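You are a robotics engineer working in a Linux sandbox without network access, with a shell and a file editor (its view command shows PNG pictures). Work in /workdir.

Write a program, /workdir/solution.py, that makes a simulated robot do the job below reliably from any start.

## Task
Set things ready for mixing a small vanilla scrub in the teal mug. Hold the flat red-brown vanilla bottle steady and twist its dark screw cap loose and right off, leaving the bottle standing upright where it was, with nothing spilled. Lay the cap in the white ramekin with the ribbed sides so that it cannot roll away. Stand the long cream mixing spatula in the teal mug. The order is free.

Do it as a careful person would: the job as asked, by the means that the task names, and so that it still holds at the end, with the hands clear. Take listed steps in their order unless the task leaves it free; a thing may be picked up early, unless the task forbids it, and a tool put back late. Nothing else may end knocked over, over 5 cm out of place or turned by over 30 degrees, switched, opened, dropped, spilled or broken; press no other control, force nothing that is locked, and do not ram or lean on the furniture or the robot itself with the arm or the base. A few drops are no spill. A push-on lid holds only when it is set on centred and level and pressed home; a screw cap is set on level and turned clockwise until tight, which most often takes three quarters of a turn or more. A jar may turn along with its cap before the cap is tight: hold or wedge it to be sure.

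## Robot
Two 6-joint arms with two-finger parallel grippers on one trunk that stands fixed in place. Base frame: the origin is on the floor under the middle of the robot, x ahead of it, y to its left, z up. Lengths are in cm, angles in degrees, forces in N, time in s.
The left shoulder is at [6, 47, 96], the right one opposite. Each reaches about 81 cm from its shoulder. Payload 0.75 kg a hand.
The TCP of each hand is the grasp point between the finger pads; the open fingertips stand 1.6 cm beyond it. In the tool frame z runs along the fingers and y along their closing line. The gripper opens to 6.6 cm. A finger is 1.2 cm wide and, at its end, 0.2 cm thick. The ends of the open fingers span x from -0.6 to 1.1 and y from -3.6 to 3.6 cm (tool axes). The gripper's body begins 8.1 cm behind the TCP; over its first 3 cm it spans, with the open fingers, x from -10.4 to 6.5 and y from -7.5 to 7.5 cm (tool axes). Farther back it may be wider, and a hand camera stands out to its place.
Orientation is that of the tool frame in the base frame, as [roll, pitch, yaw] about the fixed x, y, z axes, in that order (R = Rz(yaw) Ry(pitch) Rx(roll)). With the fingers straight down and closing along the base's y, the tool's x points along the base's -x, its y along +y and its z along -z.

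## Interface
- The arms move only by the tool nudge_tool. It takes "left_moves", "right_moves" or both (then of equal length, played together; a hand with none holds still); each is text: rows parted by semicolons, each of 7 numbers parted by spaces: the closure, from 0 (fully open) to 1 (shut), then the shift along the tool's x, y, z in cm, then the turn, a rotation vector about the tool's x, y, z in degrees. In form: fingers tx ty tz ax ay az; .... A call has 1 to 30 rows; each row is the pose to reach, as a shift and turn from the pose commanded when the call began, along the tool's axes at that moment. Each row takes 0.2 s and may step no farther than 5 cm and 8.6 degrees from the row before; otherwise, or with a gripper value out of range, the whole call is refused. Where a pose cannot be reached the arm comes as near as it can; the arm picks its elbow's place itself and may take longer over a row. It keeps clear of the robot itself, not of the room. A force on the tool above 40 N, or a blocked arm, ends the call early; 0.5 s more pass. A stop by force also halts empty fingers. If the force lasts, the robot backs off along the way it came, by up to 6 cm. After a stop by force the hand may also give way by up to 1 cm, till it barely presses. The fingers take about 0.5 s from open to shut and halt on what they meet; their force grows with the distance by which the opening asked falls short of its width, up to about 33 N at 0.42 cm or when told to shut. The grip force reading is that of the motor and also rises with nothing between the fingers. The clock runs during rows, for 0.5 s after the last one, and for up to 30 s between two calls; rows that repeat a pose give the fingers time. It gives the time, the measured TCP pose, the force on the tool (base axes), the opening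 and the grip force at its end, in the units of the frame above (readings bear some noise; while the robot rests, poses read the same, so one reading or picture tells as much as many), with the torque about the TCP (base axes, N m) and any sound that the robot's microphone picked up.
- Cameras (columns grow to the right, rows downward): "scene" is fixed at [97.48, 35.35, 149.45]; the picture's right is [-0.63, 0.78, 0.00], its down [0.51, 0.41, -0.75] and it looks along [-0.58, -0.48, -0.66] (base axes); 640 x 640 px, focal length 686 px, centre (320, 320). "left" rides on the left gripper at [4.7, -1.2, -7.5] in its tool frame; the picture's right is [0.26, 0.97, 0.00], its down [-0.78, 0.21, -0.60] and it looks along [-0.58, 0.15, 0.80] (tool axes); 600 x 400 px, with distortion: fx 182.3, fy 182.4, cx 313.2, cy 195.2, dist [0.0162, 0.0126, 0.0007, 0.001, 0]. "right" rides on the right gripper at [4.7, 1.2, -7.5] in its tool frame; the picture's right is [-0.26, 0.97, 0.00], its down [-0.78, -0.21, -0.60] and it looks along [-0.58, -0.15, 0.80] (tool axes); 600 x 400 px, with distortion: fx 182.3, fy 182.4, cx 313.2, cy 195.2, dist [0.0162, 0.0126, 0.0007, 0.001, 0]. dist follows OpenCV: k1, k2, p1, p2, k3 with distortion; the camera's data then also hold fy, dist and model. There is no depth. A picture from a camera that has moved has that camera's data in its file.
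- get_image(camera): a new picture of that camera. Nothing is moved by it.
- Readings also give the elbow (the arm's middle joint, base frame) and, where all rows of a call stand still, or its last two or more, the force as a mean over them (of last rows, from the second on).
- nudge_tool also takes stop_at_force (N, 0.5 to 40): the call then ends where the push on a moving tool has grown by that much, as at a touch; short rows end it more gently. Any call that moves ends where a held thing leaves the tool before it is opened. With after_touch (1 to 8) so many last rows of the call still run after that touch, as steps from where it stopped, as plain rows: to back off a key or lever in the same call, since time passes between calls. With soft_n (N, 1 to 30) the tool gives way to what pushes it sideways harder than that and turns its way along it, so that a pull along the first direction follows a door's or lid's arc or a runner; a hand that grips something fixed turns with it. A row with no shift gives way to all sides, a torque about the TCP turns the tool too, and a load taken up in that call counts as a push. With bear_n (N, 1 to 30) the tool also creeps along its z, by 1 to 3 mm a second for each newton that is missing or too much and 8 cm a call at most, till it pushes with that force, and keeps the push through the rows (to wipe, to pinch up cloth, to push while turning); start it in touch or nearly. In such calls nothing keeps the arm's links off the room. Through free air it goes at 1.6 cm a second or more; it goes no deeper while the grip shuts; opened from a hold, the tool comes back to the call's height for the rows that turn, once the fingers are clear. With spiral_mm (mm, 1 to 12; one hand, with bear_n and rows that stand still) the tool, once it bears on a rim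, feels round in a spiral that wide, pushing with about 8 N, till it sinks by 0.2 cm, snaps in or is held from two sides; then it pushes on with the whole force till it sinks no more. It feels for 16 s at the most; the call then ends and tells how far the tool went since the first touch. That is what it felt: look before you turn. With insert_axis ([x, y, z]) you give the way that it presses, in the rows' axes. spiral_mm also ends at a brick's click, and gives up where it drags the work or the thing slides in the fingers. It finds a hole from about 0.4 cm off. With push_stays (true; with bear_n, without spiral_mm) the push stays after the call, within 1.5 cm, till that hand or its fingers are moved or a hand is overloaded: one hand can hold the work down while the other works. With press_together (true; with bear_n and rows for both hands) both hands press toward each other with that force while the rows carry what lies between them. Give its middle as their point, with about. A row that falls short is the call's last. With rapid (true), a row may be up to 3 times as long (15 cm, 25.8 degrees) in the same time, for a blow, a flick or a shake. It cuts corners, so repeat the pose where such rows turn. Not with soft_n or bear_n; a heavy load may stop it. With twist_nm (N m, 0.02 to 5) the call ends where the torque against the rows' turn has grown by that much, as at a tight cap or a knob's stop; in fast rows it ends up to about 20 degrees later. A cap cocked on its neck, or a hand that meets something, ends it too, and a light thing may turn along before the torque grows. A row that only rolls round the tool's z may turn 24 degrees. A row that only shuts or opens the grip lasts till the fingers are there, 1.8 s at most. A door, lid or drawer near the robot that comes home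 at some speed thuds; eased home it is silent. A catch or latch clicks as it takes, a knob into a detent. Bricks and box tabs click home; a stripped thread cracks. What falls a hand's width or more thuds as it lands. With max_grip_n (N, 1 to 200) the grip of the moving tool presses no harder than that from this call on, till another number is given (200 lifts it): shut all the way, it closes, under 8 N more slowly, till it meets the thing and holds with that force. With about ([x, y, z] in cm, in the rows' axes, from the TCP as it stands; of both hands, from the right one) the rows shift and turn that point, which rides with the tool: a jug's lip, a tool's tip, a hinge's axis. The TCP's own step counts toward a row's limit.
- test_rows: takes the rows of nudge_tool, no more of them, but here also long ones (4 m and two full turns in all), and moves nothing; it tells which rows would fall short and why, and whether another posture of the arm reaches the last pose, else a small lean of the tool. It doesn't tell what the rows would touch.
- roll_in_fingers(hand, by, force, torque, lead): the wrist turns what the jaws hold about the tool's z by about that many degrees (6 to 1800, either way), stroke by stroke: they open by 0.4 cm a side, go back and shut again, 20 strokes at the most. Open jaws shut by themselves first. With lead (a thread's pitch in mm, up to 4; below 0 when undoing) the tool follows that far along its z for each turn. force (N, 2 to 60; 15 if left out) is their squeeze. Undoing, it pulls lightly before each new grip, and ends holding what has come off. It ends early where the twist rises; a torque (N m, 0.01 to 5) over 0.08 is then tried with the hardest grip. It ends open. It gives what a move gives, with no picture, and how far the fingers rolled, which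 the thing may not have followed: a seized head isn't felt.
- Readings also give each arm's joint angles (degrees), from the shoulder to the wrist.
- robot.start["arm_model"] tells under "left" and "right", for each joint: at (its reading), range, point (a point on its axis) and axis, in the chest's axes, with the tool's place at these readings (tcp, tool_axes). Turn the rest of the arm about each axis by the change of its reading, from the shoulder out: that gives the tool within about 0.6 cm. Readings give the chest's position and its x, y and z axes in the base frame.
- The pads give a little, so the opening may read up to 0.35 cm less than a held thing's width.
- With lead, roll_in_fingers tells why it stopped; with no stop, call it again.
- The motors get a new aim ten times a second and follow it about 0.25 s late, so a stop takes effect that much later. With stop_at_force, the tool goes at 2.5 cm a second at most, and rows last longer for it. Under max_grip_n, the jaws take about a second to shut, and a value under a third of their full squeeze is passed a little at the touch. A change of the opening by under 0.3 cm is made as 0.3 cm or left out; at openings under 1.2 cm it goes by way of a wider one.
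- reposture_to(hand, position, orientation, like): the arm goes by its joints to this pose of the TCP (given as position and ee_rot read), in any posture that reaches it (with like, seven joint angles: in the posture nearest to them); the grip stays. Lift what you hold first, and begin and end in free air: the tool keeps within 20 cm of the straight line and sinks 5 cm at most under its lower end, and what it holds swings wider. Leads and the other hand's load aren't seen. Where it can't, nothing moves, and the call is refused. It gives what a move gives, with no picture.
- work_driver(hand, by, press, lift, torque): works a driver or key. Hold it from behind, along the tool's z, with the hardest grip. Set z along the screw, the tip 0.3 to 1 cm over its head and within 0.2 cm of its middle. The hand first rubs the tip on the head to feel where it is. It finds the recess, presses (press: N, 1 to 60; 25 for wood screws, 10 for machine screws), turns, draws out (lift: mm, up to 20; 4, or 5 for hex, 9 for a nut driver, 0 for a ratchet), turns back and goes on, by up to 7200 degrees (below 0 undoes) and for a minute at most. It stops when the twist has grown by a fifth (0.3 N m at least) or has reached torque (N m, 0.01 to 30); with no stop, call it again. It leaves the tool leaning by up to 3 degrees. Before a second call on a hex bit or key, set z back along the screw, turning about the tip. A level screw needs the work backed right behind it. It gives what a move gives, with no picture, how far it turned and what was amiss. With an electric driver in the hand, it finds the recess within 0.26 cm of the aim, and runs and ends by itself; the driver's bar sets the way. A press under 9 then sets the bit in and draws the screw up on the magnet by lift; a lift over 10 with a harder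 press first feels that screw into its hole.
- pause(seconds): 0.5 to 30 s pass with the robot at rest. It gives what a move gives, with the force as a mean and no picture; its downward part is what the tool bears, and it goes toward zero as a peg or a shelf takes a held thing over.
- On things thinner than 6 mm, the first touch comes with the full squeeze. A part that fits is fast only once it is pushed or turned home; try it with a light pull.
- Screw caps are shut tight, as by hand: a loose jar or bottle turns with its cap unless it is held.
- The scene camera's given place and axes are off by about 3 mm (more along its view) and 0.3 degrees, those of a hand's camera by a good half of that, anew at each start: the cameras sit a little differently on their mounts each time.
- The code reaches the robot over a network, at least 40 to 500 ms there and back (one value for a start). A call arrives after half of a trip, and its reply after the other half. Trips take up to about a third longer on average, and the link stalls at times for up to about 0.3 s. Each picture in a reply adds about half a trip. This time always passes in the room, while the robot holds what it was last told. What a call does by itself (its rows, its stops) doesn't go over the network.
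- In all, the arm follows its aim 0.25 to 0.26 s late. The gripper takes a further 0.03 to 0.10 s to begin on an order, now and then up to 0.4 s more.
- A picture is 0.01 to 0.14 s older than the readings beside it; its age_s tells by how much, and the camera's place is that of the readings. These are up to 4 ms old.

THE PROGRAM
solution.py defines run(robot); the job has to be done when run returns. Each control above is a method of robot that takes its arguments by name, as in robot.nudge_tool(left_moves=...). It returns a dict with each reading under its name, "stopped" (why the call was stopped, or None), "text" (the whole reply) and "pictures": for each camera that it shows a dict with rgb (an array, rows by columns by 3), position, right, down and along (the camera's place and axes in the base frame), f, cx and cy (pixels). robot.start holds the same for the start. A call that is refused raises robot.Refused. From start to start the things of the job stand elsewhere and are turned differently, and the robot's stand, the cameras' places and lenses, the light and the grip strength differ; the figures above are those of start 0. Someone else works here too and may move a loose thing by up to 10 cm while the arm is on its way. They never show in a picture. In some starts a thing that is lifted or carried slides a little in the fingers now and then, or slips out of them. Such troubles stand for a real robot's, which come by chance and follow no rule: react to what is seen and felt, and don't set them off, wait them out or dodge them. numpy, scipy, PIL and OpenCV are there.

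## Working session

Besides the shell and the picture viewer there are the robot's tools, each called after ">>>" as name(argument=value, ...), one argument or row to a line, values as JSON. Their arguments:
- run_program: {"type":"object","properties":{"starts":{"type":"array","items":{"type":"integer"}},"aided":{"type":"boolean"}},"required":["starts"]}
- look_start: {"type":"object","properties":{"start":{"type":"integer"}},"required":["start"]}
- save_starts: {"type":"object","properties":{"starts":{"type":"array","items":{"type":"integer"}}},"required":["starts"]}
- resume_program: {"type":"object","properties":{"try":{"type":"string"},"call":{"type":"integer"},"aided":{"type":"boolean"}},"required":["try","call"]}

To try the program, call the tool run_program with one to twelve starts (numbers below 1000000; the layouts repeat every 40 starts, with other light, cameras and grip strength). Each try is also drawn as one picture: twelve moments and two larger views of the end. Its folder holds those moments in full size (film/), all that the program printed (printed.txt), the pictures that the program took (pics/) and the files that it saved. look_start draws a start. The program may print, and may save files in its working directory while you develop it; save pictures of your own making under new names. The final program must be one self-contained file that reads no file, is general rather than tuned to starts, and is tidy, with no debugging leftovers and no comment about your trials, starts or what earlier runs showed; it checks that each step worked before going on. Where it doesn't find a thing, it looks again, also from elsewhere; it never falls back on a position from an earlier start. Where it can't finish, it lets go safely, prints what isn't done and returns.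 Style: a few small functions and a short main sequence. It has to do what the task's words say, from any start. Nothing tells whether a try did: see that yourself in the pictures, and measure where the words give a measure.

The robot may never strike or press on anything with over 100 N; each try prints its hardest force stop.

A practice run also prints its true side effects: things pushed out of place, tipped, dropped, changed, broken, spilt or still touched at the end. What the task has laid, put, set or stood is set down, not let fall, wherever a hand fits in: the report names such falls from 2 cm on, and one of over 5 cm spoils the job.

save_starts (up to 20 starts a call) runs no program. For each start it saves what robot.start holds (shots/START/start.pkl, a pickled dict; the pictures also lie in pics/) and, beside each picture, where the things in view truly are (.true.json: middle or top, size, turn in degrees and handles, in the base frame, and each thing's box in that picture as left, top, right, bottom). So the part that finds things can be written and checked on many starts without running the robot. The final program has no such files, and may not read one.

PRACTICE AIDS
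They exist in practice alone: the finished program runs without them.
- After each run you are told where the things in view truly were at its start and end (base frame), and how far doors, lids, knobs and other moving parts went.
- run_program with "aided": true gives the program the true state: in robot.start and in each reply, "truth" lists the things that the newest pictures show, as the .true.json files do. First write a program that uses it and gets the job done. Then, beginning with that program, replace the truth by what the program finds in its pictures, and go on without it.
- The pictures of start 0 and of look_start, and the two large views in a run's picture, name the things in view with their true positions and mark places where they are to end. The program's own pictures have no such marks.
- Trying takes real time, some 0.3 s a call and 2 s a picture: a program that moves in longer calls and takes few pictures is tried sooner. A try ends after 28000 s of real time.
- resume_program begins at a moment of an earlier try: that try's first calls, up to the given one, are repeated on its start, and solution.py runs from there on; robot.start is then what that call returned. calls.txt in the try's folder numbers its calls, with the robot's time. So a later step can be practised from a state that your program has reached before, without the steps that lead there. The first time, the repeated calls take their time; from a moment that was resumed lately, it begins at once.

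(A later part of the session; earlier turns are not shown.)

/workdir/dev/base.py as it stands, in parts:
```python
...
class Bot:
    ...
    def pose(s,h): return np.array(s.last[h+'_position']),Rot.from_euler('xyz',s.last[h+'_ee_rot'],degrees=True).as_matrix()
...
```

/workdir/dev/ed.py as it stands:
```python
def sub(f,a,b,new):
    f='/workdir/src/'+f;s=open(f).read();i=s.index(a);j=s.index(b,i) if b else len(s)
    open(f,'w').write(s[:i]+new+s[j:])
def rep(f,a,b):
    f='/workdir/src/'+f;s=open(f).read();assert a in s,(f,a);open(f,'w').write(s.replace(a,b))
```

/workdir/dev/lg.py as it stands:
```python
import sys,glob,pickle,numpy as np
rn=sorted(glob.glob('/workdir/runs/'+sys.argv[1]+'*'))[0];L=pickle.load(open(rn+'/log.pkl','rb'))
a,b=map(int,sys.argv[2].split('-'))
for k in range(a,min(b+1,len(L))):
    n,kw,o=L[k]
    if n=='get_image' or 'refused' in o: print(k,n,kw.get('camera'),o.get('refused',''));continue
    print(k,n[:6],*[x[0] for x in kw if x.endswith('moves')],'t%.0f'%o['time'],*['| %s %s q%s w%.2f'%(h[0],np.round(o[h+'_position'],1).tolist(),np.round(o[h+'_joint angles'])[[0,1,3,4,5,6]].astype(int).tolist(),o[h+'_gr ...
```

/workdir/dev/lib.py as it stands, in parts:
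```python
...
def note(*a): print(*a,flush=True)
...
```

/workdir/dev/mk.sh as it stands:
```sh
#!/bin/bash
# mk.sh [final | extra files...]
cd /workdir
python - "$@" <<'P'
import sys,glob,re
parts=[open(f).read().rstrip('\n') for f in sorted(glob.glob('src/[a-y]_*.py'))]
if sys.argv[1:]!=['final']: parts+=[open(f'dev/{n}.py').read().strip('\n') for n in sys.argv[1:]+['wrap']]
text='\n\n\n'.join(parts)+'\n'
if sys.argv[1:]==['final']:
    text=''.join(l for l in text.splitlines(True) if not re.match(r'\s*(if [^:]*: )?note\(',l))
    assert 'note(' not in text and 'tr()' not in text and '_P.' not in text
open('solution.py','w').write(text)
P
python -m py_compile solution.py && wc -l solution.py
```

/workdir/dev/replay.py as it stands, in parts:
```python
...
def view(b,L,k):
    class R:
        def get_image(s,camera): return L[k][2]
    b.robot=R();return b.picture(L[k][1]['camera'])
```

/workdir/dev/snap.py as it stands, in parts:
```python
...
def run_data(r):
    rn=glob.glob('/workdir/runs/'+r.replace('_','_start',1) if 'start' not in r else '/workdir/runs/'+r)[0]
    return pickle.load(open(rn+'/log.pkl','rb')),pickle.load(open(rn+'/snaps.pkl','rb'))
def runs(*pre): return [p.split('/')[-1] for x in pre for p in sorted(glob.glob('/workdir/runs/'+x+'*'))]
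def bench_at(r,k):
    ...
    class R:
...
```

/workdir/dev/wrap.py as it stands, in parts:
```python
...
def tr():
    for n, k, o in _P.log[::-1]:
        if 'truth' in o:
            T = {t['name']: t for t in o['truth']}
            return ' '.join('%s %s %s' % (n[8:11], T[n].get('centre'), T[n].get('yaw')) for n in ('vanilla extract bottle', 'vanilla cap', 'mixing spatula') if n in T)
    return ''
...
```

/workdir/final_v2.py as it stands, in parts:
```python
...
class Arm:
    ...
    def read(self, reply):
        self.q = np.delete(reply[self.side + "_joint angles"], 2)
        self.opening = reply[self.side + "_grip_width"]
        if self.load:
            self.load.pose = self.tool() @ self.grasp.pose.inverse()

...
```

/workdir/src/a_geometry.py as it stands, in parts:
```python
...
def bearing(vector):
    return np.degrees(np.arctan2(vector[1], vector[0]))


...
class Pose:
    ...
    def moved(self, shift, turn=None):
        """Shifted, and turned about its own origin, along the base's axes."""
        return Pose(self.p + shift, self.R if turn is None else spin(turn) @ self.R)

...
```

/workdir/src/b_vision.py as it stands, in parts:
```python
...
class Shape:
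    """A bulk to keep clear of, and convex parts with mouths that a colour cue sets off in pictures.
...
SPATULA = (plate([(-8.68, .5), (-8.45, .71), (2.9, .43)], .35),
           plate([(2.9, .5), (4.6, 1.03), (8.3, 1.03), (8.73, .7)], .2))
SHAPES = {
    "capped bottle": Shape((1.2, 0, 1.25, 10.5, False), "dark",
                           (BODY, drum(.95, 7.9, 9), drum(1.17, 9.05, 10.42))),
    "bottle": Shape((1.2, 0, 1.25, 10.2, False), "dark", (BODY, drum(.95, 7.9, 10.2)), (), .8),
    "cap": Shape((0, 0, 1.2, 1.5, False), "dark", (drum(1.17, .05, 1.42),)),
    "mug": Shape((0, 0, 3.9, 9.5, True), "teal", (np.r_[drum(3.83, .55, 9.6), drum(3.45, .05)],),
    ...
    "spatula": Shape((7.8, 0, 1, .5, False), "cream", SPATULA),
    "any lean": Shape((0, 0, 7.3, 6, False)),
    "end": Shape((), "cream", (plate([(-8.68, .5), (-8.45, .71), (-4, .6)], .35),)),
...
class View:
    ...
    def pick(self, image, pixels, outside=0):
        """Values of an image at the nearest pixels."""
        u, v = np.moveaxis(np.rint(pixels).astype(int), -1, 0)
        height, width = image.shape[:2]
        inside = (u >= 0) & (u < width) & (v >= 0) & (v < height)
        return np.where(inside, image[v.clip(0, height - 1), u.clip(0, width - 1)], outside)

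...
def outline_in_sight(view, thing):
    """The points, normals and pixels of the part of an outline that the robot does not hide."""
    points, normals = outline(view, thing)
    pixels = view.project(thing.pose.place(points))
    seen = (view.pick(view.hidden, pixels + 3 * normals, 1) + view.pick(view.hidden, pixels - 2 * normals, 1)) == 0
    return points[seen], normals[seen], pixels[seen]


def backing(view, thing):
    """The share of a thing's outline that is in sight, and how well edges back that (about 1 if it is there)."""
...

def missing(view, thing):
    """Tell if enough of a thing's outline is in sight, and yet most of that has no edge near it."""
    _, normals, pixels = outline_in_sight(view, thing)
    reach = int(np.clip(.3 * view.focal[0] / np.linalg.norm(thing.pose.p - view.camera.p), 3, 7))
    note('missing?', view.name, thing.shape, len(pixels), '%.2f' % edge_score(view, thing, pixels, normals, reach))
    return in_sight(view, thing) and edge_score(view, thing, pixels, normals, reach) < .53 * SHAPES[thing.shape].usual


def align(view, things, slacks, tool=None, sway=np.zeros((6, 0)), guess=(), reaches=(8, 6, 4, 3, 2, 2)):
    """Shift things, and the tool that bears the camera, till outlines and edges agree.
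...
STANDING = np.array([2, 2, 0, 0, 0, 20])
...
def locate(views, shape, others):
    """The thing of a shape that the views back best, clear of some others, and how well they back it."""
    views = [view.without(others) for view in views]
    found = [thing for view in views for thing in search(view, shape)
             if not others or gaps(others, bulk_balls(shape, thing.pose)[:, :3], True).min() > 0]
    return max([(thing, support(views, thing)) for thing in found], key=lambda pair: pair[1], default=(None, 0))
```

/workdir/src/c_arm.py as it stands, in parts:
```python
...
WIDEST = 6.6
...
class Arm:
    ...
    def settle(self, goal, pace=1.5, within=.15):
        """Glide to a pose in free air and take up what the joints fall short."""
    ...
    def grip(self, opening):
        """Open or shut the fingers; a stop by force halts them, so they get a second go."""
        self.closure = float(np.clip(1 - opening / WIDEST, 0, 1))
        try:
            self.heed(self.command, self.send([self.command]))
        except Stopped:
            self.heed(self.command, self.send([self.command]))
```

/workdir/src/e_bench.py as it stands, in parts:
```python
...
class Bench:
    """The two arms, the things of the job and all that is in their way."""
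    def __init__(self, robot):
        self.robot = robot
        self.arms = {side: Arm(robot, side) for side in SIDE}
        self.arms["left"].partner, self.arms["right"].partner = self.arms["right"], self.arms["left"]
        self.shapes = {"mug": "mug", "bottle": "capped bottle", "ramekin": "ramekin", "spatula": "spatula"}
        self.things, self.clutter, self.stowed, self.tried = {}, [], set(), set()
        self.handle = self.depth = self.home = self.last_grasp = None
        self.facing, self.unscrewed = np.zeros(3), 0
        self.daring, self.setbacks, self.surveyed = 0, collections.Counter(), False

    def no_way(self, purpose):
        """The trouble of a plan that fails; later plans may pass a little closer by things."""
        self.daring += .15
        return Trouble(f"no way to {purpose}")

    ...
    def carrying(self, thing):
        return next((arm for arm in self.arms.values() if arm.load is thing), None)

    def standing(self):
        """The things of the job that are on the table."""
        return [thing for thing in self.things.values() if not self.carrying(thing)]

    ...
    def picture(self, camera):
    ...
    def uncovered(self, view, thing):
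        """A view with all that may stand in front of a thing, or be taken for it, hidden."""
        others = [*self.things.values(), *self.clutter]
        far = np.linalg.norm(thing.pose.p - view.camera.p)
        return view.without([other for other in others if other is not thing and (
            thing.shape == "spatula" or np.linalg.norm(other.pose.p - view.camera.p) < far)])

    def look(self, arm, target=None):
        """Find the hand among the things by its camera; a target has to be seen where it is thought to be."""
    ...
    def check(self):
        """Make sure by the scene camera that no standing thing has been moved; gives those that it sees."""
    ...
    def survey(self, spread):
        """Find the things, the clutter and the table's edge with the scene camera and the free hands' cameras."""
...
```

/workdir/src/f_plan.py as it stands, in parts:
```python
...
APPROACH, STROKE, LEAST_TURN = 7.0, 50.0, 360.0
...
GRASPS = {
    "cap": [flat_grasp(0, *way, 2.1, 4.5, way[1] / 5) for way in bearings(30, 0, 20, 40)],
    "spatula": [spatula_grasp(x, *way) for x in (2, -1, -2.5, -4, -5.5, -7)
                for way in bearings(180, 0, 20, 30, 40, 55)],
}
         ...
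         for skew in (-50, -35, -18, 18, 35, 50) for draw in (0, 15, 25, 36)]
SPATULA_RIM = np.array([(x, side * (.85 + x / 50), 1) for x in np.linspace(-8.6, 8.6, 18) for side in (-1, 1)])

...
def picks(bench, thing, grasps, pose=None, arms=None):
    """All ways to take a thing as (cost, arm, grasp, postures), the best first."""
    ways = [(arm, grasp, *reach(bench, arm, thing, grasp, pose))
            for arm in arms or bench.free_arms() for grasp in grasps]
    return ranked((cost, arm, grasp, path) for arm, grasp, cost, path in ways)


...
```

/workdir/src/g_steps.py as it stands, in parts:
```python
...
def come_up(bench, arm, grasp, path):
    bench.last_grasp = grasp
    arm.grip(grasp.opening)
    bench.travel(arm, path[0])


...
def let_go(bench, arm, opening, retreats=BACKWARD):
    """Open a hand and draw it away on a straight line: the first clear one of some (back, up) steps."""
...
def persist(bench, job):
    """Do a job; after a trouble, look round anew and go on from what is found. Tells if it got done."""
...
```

```bash
cd /workdir && awk -F'[][]' '$2>=112 && $2<150' runs/044_start428/notes.txt | cut -c1-220; cd dev; python lg.py 044_start428 120-146 left | grep -v get_image | cut -c1-200; python - <<'E'
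import cv2,numpy as np,glob
ims=[cv2.imread(glob.glob('/workdir/runs/044_start429/ov_%03d_*'%k)[0]) for k in (229,248,254)]
cv2.imwrite('/workdir/dev/z.png',np.hstack(ims))
E
```

```text
[112] look right [-0.62 -0.21  0.26  2.26 -1.5  -2.85  0.23 -0.23  0.08  0.02 -0.24  0.42] None
[114] check mug 1.00 1.07 [ 0.06 -0.14  0.  ]
[114] check bottle 1.00 0.97 [ 0.08 -0.1   0.  ]
[114] check ramekin 0.34 1.06 [ 0.12 -0.17  0.  ]
[114] check spatula 0.71 1.05 [-0.06 -0.03  0.  ]
[115] look right [-0.64 -0.23  0.27  2.29 -1.5  -2.87  0.23 -0.19  0.12 -0.11 -0.05  0.32] None
[116] stow [ 0.07 -0.09 -0.   -0.2  -0.01  0.19] ext [52.1, -2.4, 81.1] -153.0 cap [39.3, 1.6, 78.3] 128.0 pat [59.2, 9.7, 76.2] 45.0
[118] let_go [1.94 3.48 3.87 4.96 8.58]
[121] look right [-0.63 -0.27  0.31  2.27 -1.48 -2.84  0.21 -0.18  0.02 -0.14 -0.08  0.01] None
[123] swing right [-0.1 -1.  -0.4 -0.1  0.1  0. ]
[124] cap_in right 0.047386408
[124] plan_stowing 96.0 spatula ('left', np.float64(-5.0), np.float64(40.0), (np.float64(-50.0), np.float64(5.0)), None)
[127] swing left [ 0.21 -0.12  0.13  0.26 -0.27 -0.04]
[128] check mug 1.00 1.05 [ 0.03 -0.15  0.  ]
[128] check bottle 1.00 0.98 [ 0.05 -0.07  0.  ]
[128] check ramekin 0.33 0.98 [-0.01 -0.18  0.  ]
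[128] check spatula 0.71 1.08 [-0.05 -0.08  0.  ]
[129] look left [ 0.28  0.3  -0.07 -1.09 -1.05 -0.08  0.36 -0.31  0.08  0.64  0.3   0.73] [59.63  9.71 76.  ]
[129] missing? left spatula 51 1.00
[131] look left [ 0.26  0.3  -0.06 -1.1  -1.04 -0.08  0.31 -0.3   0.14  0.65  0.25  0.73] [59.65  9.67 76.  ]
[131] missing? left spatula 47 0.98
[133] look left [ 0.24  0.32 -0.08 -1.07 -1.03 -0.05  0.24 -0.26  0.16  0.54  0.23  0.78] [59.84  9.57 76.  ]
[133] missing? left spatula 42 0.91
[134] touch 0.6 0.37650175528061425 [-13.4, 13.9, 11.5]
[136] touch 0.6 -0.5597914952299163 [-6.5, 7.4, 4.5]
[137] touch 1 -0.8579116509612419 [-14.5, 15.6, 7.6]
[138] touch 1.4 -0.9308053284333226 [-10.8, 10.5, 12.3]
[138] at [-2.59  3.47  0.07 -1.19 -0.73 24.91]
[139] took spatula 0.0 [-2.54  3.7   0.06 -0.79 -0.85 25.1 ] ext [52.1, -2.4, 81.1] -153.0 cap [39.3, 1.5, 77.5] 129.0 pat [59.2, 10.8, 76.2] 48.0
[139] TROUBLE the left hand missed the spatula
[142] let_go [1.02 1.28 2.14 3.93 3.92]
[146] swing left [ 0.  -1.2 -0.1  0.1  0.  -0.6]
[147] find mug 1 1.0630404483353892 [ 50.38 -14.9   76.  ]
[147] find bottle 1 0.9815587662037766 [52.58 -2.51 76.  ]
[147] find ramekin 1 1.0106668671850096 [38.84  1.59 76.  ]
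[147] find spatula 1 0.9817960905957007 [59.65 10.71 76.  ]
[149] swing left [ 0.03 -0.08  0.24 -0.06 -0.05 -0.18]
120 nudge_ r t205 | l [32.4, 30.6, 107.1] q[32, -10, 99, 0, 90, 0] w6.56 
122 nudge_ r t210 | l [32.4, 30.6, 107.1] q[32, -10, 99, 0, 90, 0] w6.56 
123 repost t211 | l [32.4, 30.6, 107.1] q[32, -10, 99, 0, 90, 0] w6.56 
125 nudge_ l t213 | l [32.4, 30.6, 107.1] q[32, -10, 99, 0, 90, 0] w4.86 
126 nudge_ l t219 | l [51.0, 8.3, 83.0] q[49, 42, 81, -47, 38, 79] w4.86 
127 repost t220 | l [51.0, 8.2, 83.0] q[49, 42, 81, -47, 38, 79] w4.86 
130 nudge_ l t222 | l [53.2, 8.0, 80.4] q[48, 47, 76, -48, 36, 78] w4.86 
132 nudge_ l t224 | l [55.3, 7.7, 78.1] q[46, 53, 69, -47, 36, 76] w4.86 
134 nudge_ l t226 | l [56.0, 7.3, 78.0] q[46, 54, 67, -47, 36, 76] w4.83 
135 nudge_ l t232 | l [53.0, 11.3, 78.4] q[49, 53, 68, -47, 54, 98] w4.86 
136 nudge_ l t233 | l [53.0, 11.2, 78.2] q[49, 53, 68, -47, 53, 98] w4.86 
137 nudge_ l t235 | l [53.0, 11.1, 77.8] q[49, 54, 67, -47, 53, 98] w4.89 
138 nudge_ l t236 | l [53.1, 11.0, 77.8] q[49, 54, 68, -48, 53, 100] w4.89 
139 nudge_ l t237 | l [53.2, 11.3, 77.7] q[49, 54, 68, -49, 53, 100] w0.00 
140 nudge_ r t238 | l [53.2, 11.3, 77.7] q[49, 54, 68, -49, 53, 100] w0.00 
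141 nudge_ l t239 | l [53.2, 11.3, 77.7] q[49, 54, 68, -49, 53, 100] w0.00 
142 nudge_ l t241 | l [53.1, 11.2, 77.8] q[49, 54, 68, -49, 53, 100] w3.59 
143 nudge_ l t243 | l [48.8, 9.6, 83.4] q[54, 45, 73, -47, 59, 100] w3.59 
144 nudge_ l t245 | l [48.7, 9.6, 83.4] q[54, 45, 73, -46, 59, 100] w6.59 
145 nudge_ l t249 | l [32.8, 30.2, 107.2] q[32, -9, 98, 0, 90, -1] w6.59 
146 repost t250 | l [32.7, 30.3, 107.2] q[32, -9, 98, 0, 90, -1] w6.59 
```

View /workdir/dev/z.png

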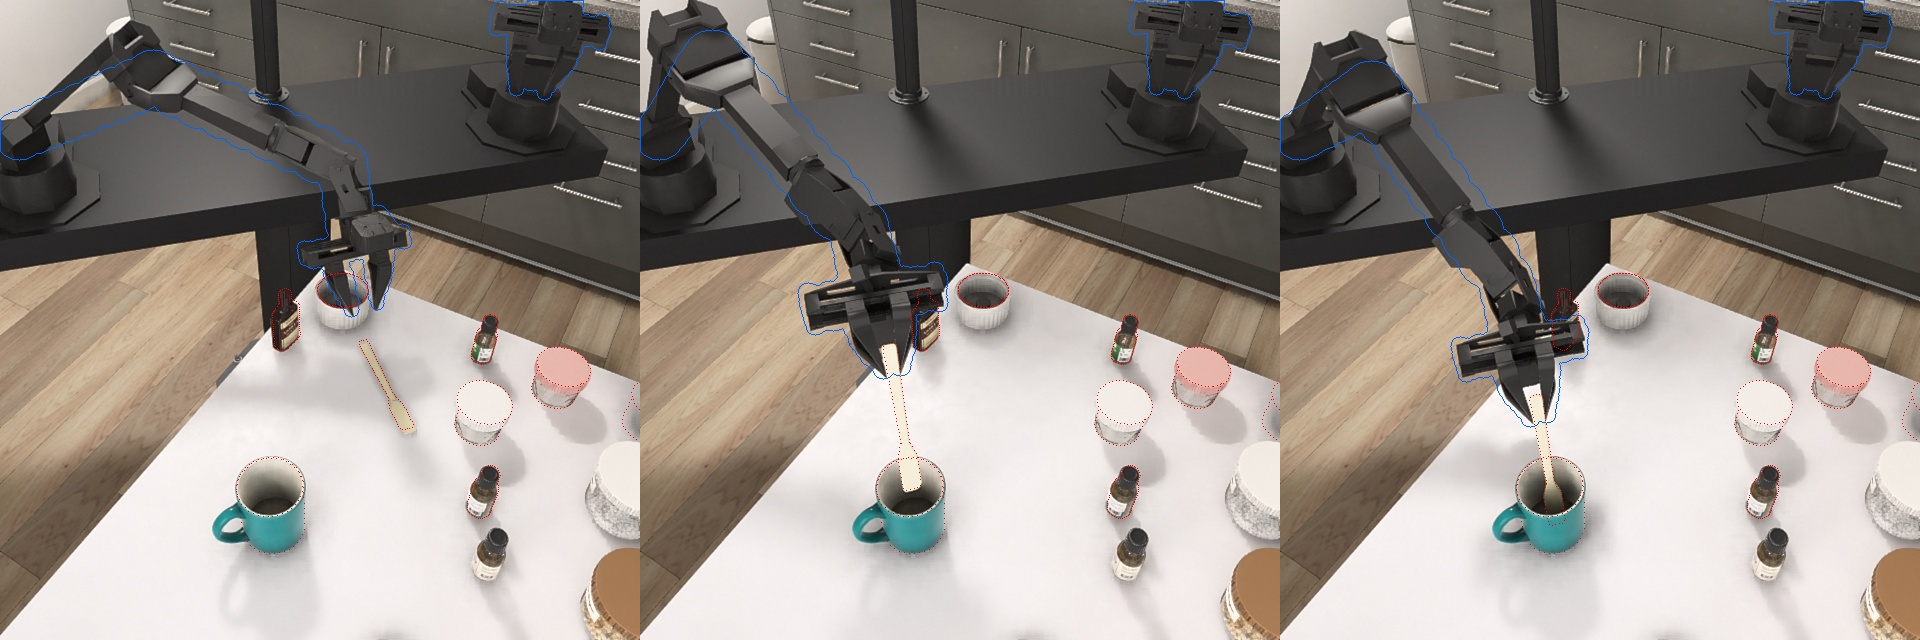

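```bash
cd /workdir && cat dev/early.py dev/dropcap.py; cat > solution.py <<'E'
def run(robot):
    s = robot.start
    print({k: s[k] for k in ("time", "left_position", "left_grip_width", "left_contact_force")})
    def show(o):
        print(o["time"], o["left_position"], o["left_grip_width"], o["left_grip_force"], o["stopped"], [t for t in o.get("truth", []) if "spatula" in t["name"]])
    show(robot.get_image(camera="left")); robot.get_image(camera="scene")
    import numpy as np
    from scipy.spatial.transform import Rotation as R
    up = R.from_euler("xyz", s["left_ee_rot"], degrees=True).inv().apply([0, 0, 1])
    for k in range(6):
        o = robot.nudge_tool(left_moves=";".join("1 %.2f %.2f %.2f 0 0 0" % tuple(up * d) for d in (1.2, 2.4)))
        show(robot.get_image(camera="left")); robot.get_image(camera="scene")
E
```

```text
LEAST_TURN = 270.0
_stow = stow
_dropped = []
def stow(bench, arm, at, over):
    if arm.load.shape == "cap" and not _dropped:
        _dropped.append(1)
        lift(arm, 3)
        goal = arm.tool().moved((bench.things["ramekin"].pose.p - arm.tool().p) * [.4, .4, 0])
        with contextlib.suppress(Trouble): arm.glide(goal)
        arm.grip(3.5); arm.grip(0)
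        note('DROPPED', tr())
    return _stow(bench, arm, at, over)
```

>>> resume_program(
  try="043_start428",
  call=188,
  aided=true,
)

```text
start 428: the program crashed; ended at 319 s after 1 calls; force stops 0; side effects: spatula is still touched; picture: runs/045_start428/film.png
truly, at the start (base frame, cm): vanilla extract bottle middle [51.8, -2.3, 81.1], turned -153.0 degrees; vanilla cap middle [51.8, -2.3, 85.8], turned -153.0 degrees; table ramekin top [38.4, 1.8, 76.8], turned 76.0 degrees; mixing spatula middle [59.2, 9.7, 76.2], turned 45.0 degrees; mug middle [48.2, -14.0, 80.7], turned 153.0 degrees; ramekin middle [38.4, 1.8, 78.3], turned 76.0 degrees; lid middle [55.9, 17.0, 83.4], turned -25.0 degrees; eucalyptus oil bottle middle [55.9, 17.0, 80.0], turned -25.0 degrees; gift jar lid middle [67.5, 11.0, 81.1], turned -45.0 degrees; gift jar lid middle [64.7, 24.4, 81.1], turned -5.0 degrees; small gift jar middle [67.5, 11.0, 78.8], turned -45.0 degrees; small gift jar middle [64.7, 24.4, 78.8], turned -5.0 degrees
truly, at the end (base frame, cm): vanilla extract bottle middle [52.0, -2.4, 81.1], turned -154.0 degrees; vanilla cap middle [39.1, 1.5, 77.5], turned 124.0 degrees; table ramekin top [38.4, 1.7, 76.8], turned 76.0 degrees; mixing spatula middle [58.4, 13.2, 76.3], turned 20.0 degrees; mug middle [48.2, -14.0, 80.7], turned 153.0 degrees; eucalyptus oil bottle middle [55.9, 17.0, 80.0], turned -25.0 degrees; lid middle [55.9, 17.0, 83.4], turned -25.0 degrees; small gift jar middle [67.5, 11.0, 78.8], turned -45.0 degrees; gift jar lid middle [67.5, 11.0, 81.1], turned -45.0 degrees; small gift jar middle [64.7, 24.4, 78.8], turned -5.0 degrees; ramekin middle [38.4, 1.7, 78.3], turned 76.0 degrees; gift jar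 lid middle [64.7, 24.4, 81.1], turned -5.0 degrees; tea tree oil bottle middle [78.8, 6.0, 80.0], turned -60.0 degrees; lid middle [78.8, 6.0, 83.4], turned -60.0 degrees; kitchen timer middle [74.2, 35.4, 77.7], turned -20.0 degrees; dial middle [74.2, 35.4, 80.8], turned to 0.0 degrees (shut 0.0, open 355.0)
truly, parts that move: dial turns from 0 (shut) to 355 (open) degrees: 0 at the start, 0 to 0 on the way, 0 at the end
{'time': 319.2, 'left_position': [53.24, 11.92, 77.7], 'left_grip_width': 1.24, 'left_contact_force': [2.2, -2.9, 8.9]}
Traceback (most recent call last):
  File "solution.py", line 6, in run
    show(robot.get_image(camera="left")); robot.get_image(camera="scene")
    ~~~~^^^^^^^^^^^^^^^^^^^^^^^^^^^^^^^^
  File "solution.py", line 5, in show
    print(o["time"], o["left_position"], o["left_grip_width"], o["left_grip_force"], o["stopped"], [t for t in o.get("truth", []) if "spatula" in t["name"]])
          ~^^^^^^^^
KeyError: 'time'
```

```bash
cd /workdir && cat > solution.py <<'E'
import numpy as np
from scipy.spatial.transform import Rotation as R
def run(robot):
    s = robot.start
    def show(o):
        p = robot.get_image(camera="left"); robot.get_image(camera="scene")
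        print(o["time"], o["left_position"], o["left_grip_width"], o["left_grip_force"], o.get("stopped"), [(t["centre"], t.get("yaw")) for t in p.get("truth", []) if "spatula" in t["name"]])
    show(s)
    up = R.from_euler("xyz", s["left_ee_rot"], degrees=True).inv().apply([0, 0, 1])
    for k in range(6):
        show(robot.nudge_tool(left_moves=";".join("1 %.2f %.2f %.2f 0 0 0" % tuple(up * d) for d in (1.2, 2.4))))
E
```

```text
(no output)
```

>>> resume_program(
  try="043_start428",
  call=188,
  aided=true,
)

```text
start 428: the program ran to its end; ended at 329 s after 20 calls; force stops 0; side effects: spatula is still touched; picture: runs/046_start428/film.png
truly, at the start (base frame, cm): vanilla extract bottle middle [51.8, -2.3, 81.1], turned -153.0 degrees; vanilla cap middle [51.8, -2.3, 85.8], turned -153.0 degrees; table ramekin top [38.4, 1.8, 76.8], turned 76.0 degrees; mixing spatula middle [59.2, 9.7, 76.2], turned 45.0 degrees; mug middle [48.2, -14.0, 80.7], turned 153.0 degrees; ramekin middle [38.4, 1.8, 78.3], turned 76.0 degrees; lid middle [55.9, 17.0, 83.4], turned -25.0 degrees; eucalyptus oil bottle middle [55.9, 17.0, 80.0], turned -25.0 degrees; gift jar lid middle [67.5, 11.0, 81.1], turned -45.0 degrees; gift jar lid middle [64.7, 24.4, 81.1], turned -5.0 degrees; small gift jar middle [67.5, 11.0, 78.8], turned -45.0 degrees; small gift jar middle [64.7, 24.4, 78.8], turned -5.0 degrees
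truly, at the end (base frame, cm): vanilla extract bottle middle [52.0, -2.4, 81.1], turned -154.0 degrees; vanilla cap middle [39.1, 1.5, 77.5], turned 124.0 degrees; mixing spatula middle [58.0, 13.6, 87.5], turned 21.0 degrees; mug middle [48.2, -14.0, 80.7], turned 153.0 degrees; lid middle [55.9, 17.0, 83.4], turned -25.0 degrees; eucalyptus oil bottle middle [55.9, 17.0, 80.0], turned -25.0 degrees; gift jar lid middle [67.5, 11.0, 81.1], turned -45.0 degrees; small gift jar middle [67.5, 11.0, 78.8], turned -45.0 degrees; gift jar lid middle [64.7, 24.4, 81.1], turned -5.0 degrees; small gift jar middle [64.7, 24.4, 78.8], turned -5.0 degrees; ramekin middle [38.4, 1.7, 78.3], turned 76.0 degrees; lid middle [78.8, 6.0, 83.4], turned -60.0 degrees; tea tree oil bottle middle [78.8, 6.0, 80.0], turned -60.0 degrees; dial middle [74.2, 35.4, 80.8], turned to 0.0 degrees (shut 0.0, open 355.0); white sugar tub lid middle [83.4, 23.3, 83.2], turned -51.0 degrees; kitchen timer middle [74.2, 35.4, 77.7], turned -20.0 degrees
truly, parts that move: dial turns from 0 (shut) to 355 (open) degrees: 0 at the start, 0 to 0 on the way, 0 at the end
319.2 [53.24, 11.92, 77.7] 1.24 32.4 None [([58.4, 13.2, 76.3], 20.0)]
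320.8 [52.81, 12.2, 77.73] 1.24 33.7 None [([57.9, 13.6, 76.3], 20.0)]
322.3 [52.5, 12.43, 79.43] 1.22 33.2 None [([57.6, 13.9, 78.0], 20.0)]
323.8 [52.61, 12.34, 81.63] 1.22 32.9 None [([57.7, 13.8, 80.2], 20.0)]
325.3 [52.68, 12.25, 84.14] 1.22 32.8 None [([57.8, 13.7, 82.7], 20.0)]
326.8 [52.76, 12.2, 86.49] 1.22 32.8 None [([57.9, 13.7, 85.2], 20.0)]
328.3 [52.88, 12.05, 88.85] 1.22 33.1 None [([58.0, 13.6, 87.4], 21.0)]
```

```bash
cd /workdir && cp final_v2.py solution.py && python - <<'E'
import glob,re
for f in sorted(glob.glob('runs/0[2-4]*/notes.txt')):
    L=open(f).read().splitlines()
    cur=[]
    for l in L:
        m=re.match(r'\[(\d+)\] touch (\S+) (\S+) (.*)',l)
        if m: cur.append((int(m[1]),float(m[2]),round(float(m[3]),2)))
        elif 'STOPPED' in l and cur: cur.append('STOP')
        elif ' at [' in l: at=l.split('at ')[1]
        elif 'took' in l:
            if 'spatula' in l and (sum(c[1]==.6 for c in cur if c!='STOP')>1 or 'STOP' in cur): print(f[5:-10],cur,l.split()[3],at)
            cur=[]
E
grep -n "def draw_along" -B12 -A40 src/g_steps.py
```

```text
022_start69 [(41, 0.6, 0.09), 'STOP', (85, 0.6, 0.16), 'STOP', (130, 0.6, 0.08)] 1.04 [-2.13 -1.46  0.22 -0.84 -1.43  7.88]
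023_start72 [(39, 0.6, -0.21), (41, 0.6, -0.23)] 1.18 [-2.6   3.84 -0.22 -0.26 -0.45 24.55]
023_start79 [(88, 0.6, 0.01), (90, 0.6, -0.27)] 1.26 [-1.87  2.49  0.01 -0.74 -0.39  3.16]
026_start55 [(156, 0.6, 0.16), 'STOP', (200, 0.6, 0.22)] 1.14 [ 0.29  0.17  0.22  0.68 -0.53  0.09]
026_start57 [(123, 0.6, 0.02), (125, 0.6, -0.38), (126, 1.0, -0.33)] 1.08 [ 0.38 -0.03 -0.03 -0.49 -0.4  -0.08]
027_start77 [(141, 0.6, -0.42), 'STOP'] 1.29 [-0.09  0.11 -0.43 -0.13 -0.73 -0.63]
028_start108 [(199, 0.6, -0.32), (200, 1.0, -0.35), (202, 0.6, -0.28)] 1.16 [ 0.01 -0.22 -0.34 -0.27 -0.16 -0.41]
028_start112 [(150, 0.6, -0.43), (151, 1.0, -0.46), (153, 0.6, -0.27)] 1.18 [-2.61  3.86 -0.46 -0.07 -0.19 25.17]
028_start119 [(228, 0.6, -0.22), (230, 0.6, -0.3)] 1.25 [-1.89  2.71 -0.18 -0.17 -0.84  2.92]
029_start149 [(250, 0.6, -0.39), (251, 1.0, -0.46), (253, 0.6, -0.29)] 1.14 [ 0.07  0.01 -0.46  0.03 -0.12 -0.19]
029_start159 [(265, 0.6, 0.22), (267, 0.6, -0.18)] 1.16 [ 0.4   0.22  0.26 -0.27 -0.2   0.47]
029_start92 [(181, 0.6, -0.32), (182, 1.0, -0.27), 'STOP'] 1.14 [-0.11 -0.13 -0.27 -0.35  0.11  0.41]
031_start95 [(150, 0.6, -0.45), (151, 1.0, -0.44), 'STOP'] 1.22 [ 0.09 -0.07 -0.44 -0.27 -0.13 -0.18]
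032_start100 [(173, 0.6, -0.53), (174, 1.0, -0.51), 'STOP'] 1.22 [ 0.14  0.1  -0.51 -0.11 -0.33  0.01]
033_start106 [(211, 0.6, 0.06), 'STOP'] 1.12 [ 0.26  0.05  0.06 -0.46 -0.54  0.12]
041_start199 [(147, 0.6, -0.42), (148, 1.0, -0.39), (150, 0.6, -0.28)] 1.18 [ 0.04  0.05 -0.48  0.   -0.24 -0.1 ]
041_start239 [(188, 0.6, -0.23), (190, 0.6, -0.29)] 1.18 [-0.06  0.01 -0.24 -0.27 -0.15 -0.07]
041_start279 [(143, 0.6, -0.12), (145, 0.6, -0.18)] 1.22 [ 0.24 -0.09 -0.04 -0.52 -0.54 -0.09]
041_start319 [(154, 0.6, -0.5), (155, 1.0, -0.51), (157, 0.6, -0.33), (158, 1.0, -0.31)] 1.22 [ 0.19 -0.03 -0.53 -0.2  -0.24 -0.29]
042_start199 [(201, 0.6, -0.19), (203, 0.6, -0.27)] 1.2 [-1.79  2.26 -0.18 -0.32 -0.67  3.17]
042_start239 [(209, 0.6, -0.11), (211, 0.6, -0.29)] 1.24 [-1.88  2.82 -0.01 -0.46 -0.2   3.07]
042_start279 [(173, 0.6, -0.01), (175, 0.6, -0.33), (176, 1.0, -0.33)] 1.19 [-1.71  2.36 -0.03  0.01 -0.44  2.87]
042_start319 [(198, 0.6, -0.42), (199, 1.0, -0.43), (201, 0.6, -0.31), (202, 1.0, -0.33)] 1.25 [ 0.28 -0.04 -0.41 -0.44 -0.64  0.23]
044_start428 [(134, 0.6, 0.38), (136, 0.6, -0.56), (137, 1.0, -0.86), (138, 1.4, -0.93)] 0.0 [-2.59  3.47  0.07 -1.19 -0.73 24.91]
044_start428 [(181, 0.6, -0.03), (183, 0.6, -0.38), (184, 1.0, -0.41)] 1.24 [-2.83  3.71 -0.05 -0.47 -0.38 25.08]
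044_start429 [(205, 0.6, -0.19), (207, 0.6, -0.24)] 1.18 [-2.71 -1.43 -0.14 -0.33 -0.36 -3.15]
11-
12-
13-def touch_down(arm, pose):
14-    """Lower the fingertips to a pose and on, till the table holds them back."""
15-    with contextlib.suppress(Stopped):
16-        for depth in (.6, 1, 1.4):
17-            arm.glide(pose.moved(-depth * UP), .4)
18-            note('touch', depth, arm.tool().p[2] - pose.p[2], _P.log[-1][2][arm.side + '_contact_force'])
19-            if arm.tool().p[2] - pose.p[2] + depth > .3:
20-                return
21-
22-
23:def draw_along(arm, goal):
24-    """Slide the fingertips over the table to a pose; a stop by force takes the push off them."""
25-    for _ in range(2):
26-        with contextlib.suppress(Stopped):
27-            arm.glide(goal.moved((arm.tool().p - goal.p) * UP), .4)
28-            return touch_down(arm, arm.tool().moved(.25 * UP))
29-    raise Trouble(f"the {arm.side} hand sticks on the table")
30-
31-
32-def take(bench, arm, thing, grasp):
33-    """Shut the fingers on a thing, having looked on the way that it is still there."""
34-    come_up(bench, arm, grasp, reach(bench, arm, thing, grasp)[1])
35-    bench.check()
36-    flat = grasp.pose.p[2] < 2.5
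37-    for back, within in ((APPROACH / 2, .4), (.5 * flat, .15)):
38-        bench.look(arm, thing)
39-        arm.settle((thing.pose @ grasp.pose).back(back), within=within)
40-    bench.look(arm, thing)
41-    if flat:
42-        touch_down(arm, thing.pose @ grasp.pose)
43-        if grasp.then:
44-            draw_along(arm, thing.pose @ grasp.then)
45-    else:
46-        arm.settle(thing.pose @ grasp.pose)
47-    note('at', (thing.pose @ grasp.pose).offset_to(arm.tool()))
48-    arm.grip(0)
49-    note('took', thing.shape, arm.opening, (thing.pose @ grasp.pose).offset_to(arm.tool()), tr())
50-    if abs(arm.opening - grasp.width) > .75:
51-        raise Trouble(f"the {arm.side} hand missed the {thing.shape}")
52-    arm.load, arm.grasp = thing, replace(grasp.square or grasp, width=arm.opening)
53-
54-
55-def still_held(arm):
56-    if arm.opening < .6:
57-        raise Trouble(f"the {arm.load.shape} slipped out of the {arm.side} hand")
58-
59-
60-def lift(arm, height, pace=1.5):
61-    """Raise a hand by up to some height, as far as its arm reaches without being stretched."""
62-    for rise in np.arange(height, .9, -1):
63-        path = arm.line_to(arm.tool().moved(rise * UP), pace)
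```

```bash
cd /workdir && grep -n "def check" -A18 src/e_bench.py; grep -n "def find(" -A20 src/e_bench.py; grep -n "def put_in" -A32 src/g_steps.py; grep -n '"spatula"' src/*.py | cut -c1-170
```

```text
90:    def check(self):
91-        """Make sure by the scene camera that no standing thing has been moved; gives those that it sees."""
92-        view, confirmed = self.picture("scene"), []
93-        for thing in self.standing():
94-            clear, twin = self.uncovered(view, thing), replace(thing)
95-            align(clear, [twin], [STANDING])
96-            seen, backed = backing(clear, twin)
97-            note('check', thing.shape, '%.2f %.2f' % (seen, backed), twin.pose.p - thing.pose.p)
98-            if seen > .4:
99-                if backed < .5 or np.linalg.norm(twin.pose.p - thing.pose.p) > 1.2:
100-                    raise Trouble(f"the {thing.shape} is no longer where it was")
101-                confirmed.append(thing)
102-        return confirmed
103-
104-    def unknown(self):
105-        return [name for name in self.shapes if name not in self.things and name not in self.stowed]
106-
107-    def in_vessel(self, views, name):
108-        """Tell if a thing that has been carried toward its vessel is seen in it."""
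112:    def find(self, views):
113-        """Look for the things whose place is not known, on the table and in their vessels.
114-
115-        In one view, a thing beside its vessel may seem to be in it. The bottle looks the same from both sides.
116-        """
117-        for name in self.unknown():
118-            others = list(self.things.values()) + ([self.handle, *self.clutter] if name == "cap" else [])
119-            thing, backed = locate(views, self.shapes[name], others)
120-            note('find', name, len(views), backed, thing and thing.pose.p)
121-            if len(views) > 1 and backed < PLAIN and self.in_vessel(views, name):
122-                self.stowed.add(name)
123-            elif backed > (LIKELY if len(views) > 1 else PLAIN):
124-                if name == "bottle" and self.facing @ thing.pose.R[:, 0] < 0:
125-                    thing.pose = thing.pose.moved(0, 180 * UP)
126-                self.things[name] = thing
127-
128-    def tour(self, point, spread=1):
129-        """Views of a place from each free hand in turn; the arms move on only as more views are asked for.
130-
131-        An arm that moves may uncover a missing thing to the scene camera.
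132-        """
174:def put_in(bench, name):
175-    """Bring a thing into its vessel, by way of the table and the other hand if need be."""
176-    for _ in range(7):
177-        if name in bench.stowed:
178-            return
179-        thing = bench.things[name]
180-        arm = bench.carrying(thing)
181-        if not arm:
182-            cost, plan = plan_stowing(bench, thing)
183-            if cost > 3 * AWKWARD and (way := plan_making_way(bench, thing, cost)):
184-                move_bottle(bench, *way)
185-                continue
186-            if not plan:
187-                break
188-            arm, grasp = plan
189-            take(bench, arm, thing, grasp)
190-            lift(arm, 12)
191-        swung(bench, arm)
192-        cost, plan = stowing(bench, arm, thing, arm.grasp.pose)
193-        extra, detour = relay(bench, thing, [(0, arm, arm.grasp, None)]) if cost > AWKWARD else (np.inf, None)
194-        note('put_in %.1f %.1f' % (cost, extra), detour and detour[-1].p)
195-        if plan and cost <= extra:
196-            stow(bench, arm, *plan)
197-        else:
198-            lay_aside(bench, arm, detour and detour[-1])
199-    raise bench.no_way(f"bring the {name} to the {VESSELS[name]}")
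200-
201-
202-# ---------------------------------------------------------------- the bottle
203-
204-def carry_low(bench, arm, goal):
205-    """Move the upright bottle to another place, close over the table."""
206-    height = low_carry(bench, arm, arm.load, arm.grasp, arm.q, goal)[1]
src/b_vision.py:44:    "spatula": Shape((7.8, 0, 1, .5, False), "cream", SPATULA),
src/b_vision.py:292:YAWS = {"capped bottle": range(0, 180, 30), "bottle": range(0, 180, 30), "spatula": range(0, 360, 6)}
src/e_bench.py:7:VESSELS = {"spatula": "mug", "cap": "ramekin"}
src/e_bench.py:19:        self.shapes = {"mug": "mug", "bottle": "capped bottle", "ramekin": "ramekin", "spatula": "spatula"}
src/e_bench.py:51:        if "spatula" in self.stowed and "mug" in self.things:
src/e_bench.py:73:            thing.shape == "spatula" or np.linalg.norm(other.pose.p - view.camera.p) < far)])
src/e_bench.py:109:        vessel, shown = self.things.get(VESSELS.get(name)), spatula_in if name == "spatula" else cap_in
src/f_plan.py:74:    "spatula": [spatula_grasp(x, *way) for x in (2, -1, -2.5, -4, -5.5, -7)
src/f_plan.py:245:    vessel, goals = bench.things[VESSELS[thing.shape]], in_mug if thing.shape == "spatula" else in_ramekin
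src/f_plan.py:250:        poses += [at.back(APPROACH / 2), at.back(APPROACH)] if thing.shape == "spatula" else []
src/f_plan.py:280:    if thing.shape == "spatula" and not (found and found[0][0] < 25):
src/g_steps.py:104:    if arm.load.shape != "spatula":
src/g_steps.py:161:    let_go(bench, arm, arm.grasp.width + (1.6 if name == "spatula" else .6), UPWARD)
src/g_steps.py:426:    put_in(bench, "spatula")
src/g_steps.py:433:    for name, job in (("cap", lay_cap), ("spatula", stand_spatula)):
```

```bash
cd /workdir/dev && python - <<'E'
from ed import *
rep('b_vision.py','''    "any lean":''','''    "spatula on edge": Shape((7.8, 0, 1, 2, False), "cream",
                             tuple(part[:, [0, 2, 1]] + [0, -.15, .9] for part in SPATULA)),
    "any lean":''')
rep('b_vision.py','''YAWS = {"capped bottle": range(0, 180, 30), "bottle": range(0, 180, 30), "spatula": range(0, 360, 6)}''',
'''YAWS = {"capped bottle": range(0, 180, 30), "bottle": range(0, 180, 30),
        "spatula": range(0, 360, 6), "spatula on edge": range(0, 360, 6)}''')
rep('b_vision.py','''def missing(view, thing):''','''def blends_in(view, thing):
    """Tell if much of a dark thing's outline lies against dark ground, where it cannot show."""
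    _, normals, pixels = outline_in_sight(view, thing)
    ground = view.pick(view.cues["dark"], pixels + 3 * normals)
    return SHAPES[thing.shape].cue == "dark" and np.mean(ground > -2.5) > .45


def missing(view, thing):''')
rep('e_bench.py','''            if seen > .4:
''','''            if seen > .4 and not blends_in(clear, twin):
''')
rep('e_bench.py','''thing.shape == "spatula" or np.linalg''','''SHAPES[thing.shape].cue == "cream" or np.linalg''')
rep('e_bench.py','''            thing, backed = locate(views, self.shapes[name], others)
''','''            shapes = [self.shapes[name]] + ["spatula on edge"] * (name == "spatula" and name in self.touched)
            thing, backed = max((locate(views, shape, others) for shape in shapes), key=lambda pair: pair[1])
''')
rep('e_bench.py','''backed, thing and thing.pose.p)''','''backed, thing and (thing.shape, thing.pose.p, bearing(thing.pose.R[:, 0])))''')
rep('e_bench.py','''self.things, self.clutter, self.stowed, self.tried = {}, [], set(), set()''','''self.things, self.clutter = {}, []
        self.touched, self.tried, self.stowed = set(), set(), set()''')
rep('f_plan.py','''SPATULA_RIM =''','''NUDGES = [replace(grasp, pose=grasp.pose.moved([0, aside, .7]), opening=4.4)
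          for grasp in GRASPS["spatula"] for aside in (-1.1, 1.1)]
SPATULA_RIM =''')
rep('g_steps.py','''    bench.check()
    flat = grasp''','''    bench.check()
    bench.touched.add(thing.shape)
    flat = grasp''')
rep('g_steps.py','''def put_in(bench, name):''','''def tip_flat(bench, spatula):
    """Push the spatula off its edge with one fingertip as the hand shuts, and find it anew."""
    ways = picks(bench, spatula, NUDGES)
    if not ways:
        raise bench.no_way("lay the spatula flat")
    _, arm, grasp, path = ways[0]
    note('nudge', ways[0][0], arm.side, grasp.pose.p)
    come_up(bench, arm, grasp, path)
    for back, within in ((APPROACH / 2, .4), (0, .15)):
        bench.look(arm, spatula)
        arm.settle((spatula.pose @ grasp.pose).back(back), within=within)
    arm.grip(0)
    note('nudged', arm.opening, tr())
    let_go(bench, arm, 2)
    arm.grip(WIDEST)
    bench.survey(spread=1)


def put_in(bench, name):''')
rep('g_steps.py','''        thing = bench.things[name]
        arm = bench.carrying(thing)
''','''        thing = bench.things[name]
        if thing.shape == "spatula on edge":
            tip_flat(bench, thing)
            continue
        arm = bench.carrying(thing)
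''')
E
cat > after_cap.py <<'E'
def run(robot):
    bench = Bench(robot)
    bench.shapes.update(bottle="bottle", cap="cap"); bench.stowed.add("cap"); bench.touched.add("spatula"); bench.unscrewed = 400
    print(persist(bench, stand_spatula))
E
cat > ck2.py <<'E'
from snap import *
import lib
n=0
for r in runs('02','03','04'):
    try: L,S=run_data(r)
    except Exception: continue
    for k,s in S.items():
        if s['who']!='check': continue
        try: b,_=bench_at(r,k)
        except Exception: continue
        v=b.picture('scene')
        for t in b.standing():
            if SHAPES[t.shape].cue!='dark': continue
            c,tw=b.uncovered(v,t),replace(t);align(c,[tw],[STANDING]);seen,backed=backing(c,tw)
            if seen<=.4: continue
            n+=1
            _,N,P=outline_in_sight(c,tw);d=np.mean(c.pick(c.cues['dark'],P+3*N)>-2.5);sh=np.linalg.norm(tw.pose.p-t.pose.p)
            if d>.3 or backed<.6 or sh>1.2: print(r,k,t.shape,'seen %.2f backed %.2f shift %.2f dark %.2f'%(seen,backed,sh,d),'ALARM' if backed<.5 or sh>1.2 else '')
print(n)
E
timeout 550 python ck2.py 2>&1 | tail -70
```

```text
044_start429 197 bottle seen 1.00 backed 0.69 shift 0.46 dark 0.41 
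044_start429 229 bottle seen 1.00 backed 0.70 shift 0.37 dark 0.41 
044_start429 254 bottle seen 0.41 backed 0.27 shift 0.87 dark 0.71 ALARM
044_start429 286 bottle seen 1.00 backed 0.69 shift 0.00 dark 0.41 
044_start429 289 bottle seen 1.00 backed 0.69 shift 0.00 dark 0.41 
044_start429 292 bottle seen 1.00 backed 0.69 shift 0.01 dark 0.41 
102
```

```bash
cd /workdir/dev && cat > after_cap.py <<'E'
def run(robot):
    start = dict(robot.pause(seconds=.5))
    start["pictures"] = {c: robot.get_image(camera=c)["pictures"][c] for c in ("left", "right", "scene")}
    robot.start = start; robot.log[0] = ("start", {}, start)
    bench = Bench(robot)
    bench.shapes.update(bottle="bottle", cap="cap"); bench.stowed.add("cap"); bench.touched.add("spatula"); bench.unscrewed = 400
    print(persist(bench, stand_spatula))
E
cd .. && bash dev/mk.sh after_cap
```

```text
1894 solution.py
```

>>> resume_program(
  try="043_start428",
  call=197,
  aided=true,
)

```text
start 428: the program ran to its end; ended at 435 s after 74 calls; force stops 0; side effects: none; picture: runs/047_start428/film.png
truly, at the start (base frame, cm): vanilla extract bottle middle [51.8, -2.3, 81.1], turned -153.0 degrees; vanilla cap middle [51.8, -2.3, 85.8], turned -153.0 degrees; table ramekin top [38.4, 1.8, 76.8], turned 76.0 degrees; mixing spatula middle [59.2, 9.7, 76.2], turned 45.0 degrees; mug middle [48.2, -14.0, 80.7], turned 153.0 degrees; ramekin middle [38.4, 1.8, 78.3], turned 76.0 degrees; lid middle [55.9, 17.0, 83.4], turned -25.0 degrees; eucalyptus oil bottle middle [55.9, 17.0, 80.0], turned -25.0 degrees; gift jar lid middle [67.5, 11.0, 81.1], turned -45.0 degrees; gift jar lid middle [64.7, 24.4, 81.1], turned -5.0 degrees; small gift jar middle [67.5, 11.0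, 78.8], turned -45.0 degrees; small gift jar middle [64.7, 24.4, 78.8], turned -5.0 degrees
truly, at the end (base frame, cm): vanilla extract bottle middle [52.0, -2.4, 81.1], turned -154.0 degrees; vanilla cap middle [39.1, 1.5, 77.5], turned 124.0 degrees; table ramekin top [38.4, 1.7, 76.8], turned 76.0 degrees; mixing spatula middle [47.9, -14.1, 83.9], turned -13.0 degrees; mug middle [48.2, -14.0, 80.7], turned 153.0 degrees; lid middle [55.9, 17.0, 83.4], turned -25.0 degrees; eucalyptus oil bottle middle [55.9, 17.0, 80.0], turned -25.0 degrees; gift jar lid middle [64.7, 24.4, 81.1], turned -5.0 degrees; ramekin middle [38.4, 1.7, 78.3], turned 76.0 degrees; small gift jar middle [64.7, 24.4, 78.8], turned -5.0 degrees
truly, parts that move: dial turns from 0 (shut) to 355 (open) degrees: 0 at the start, 0 to 0 on the way, 0 at the end
True
```

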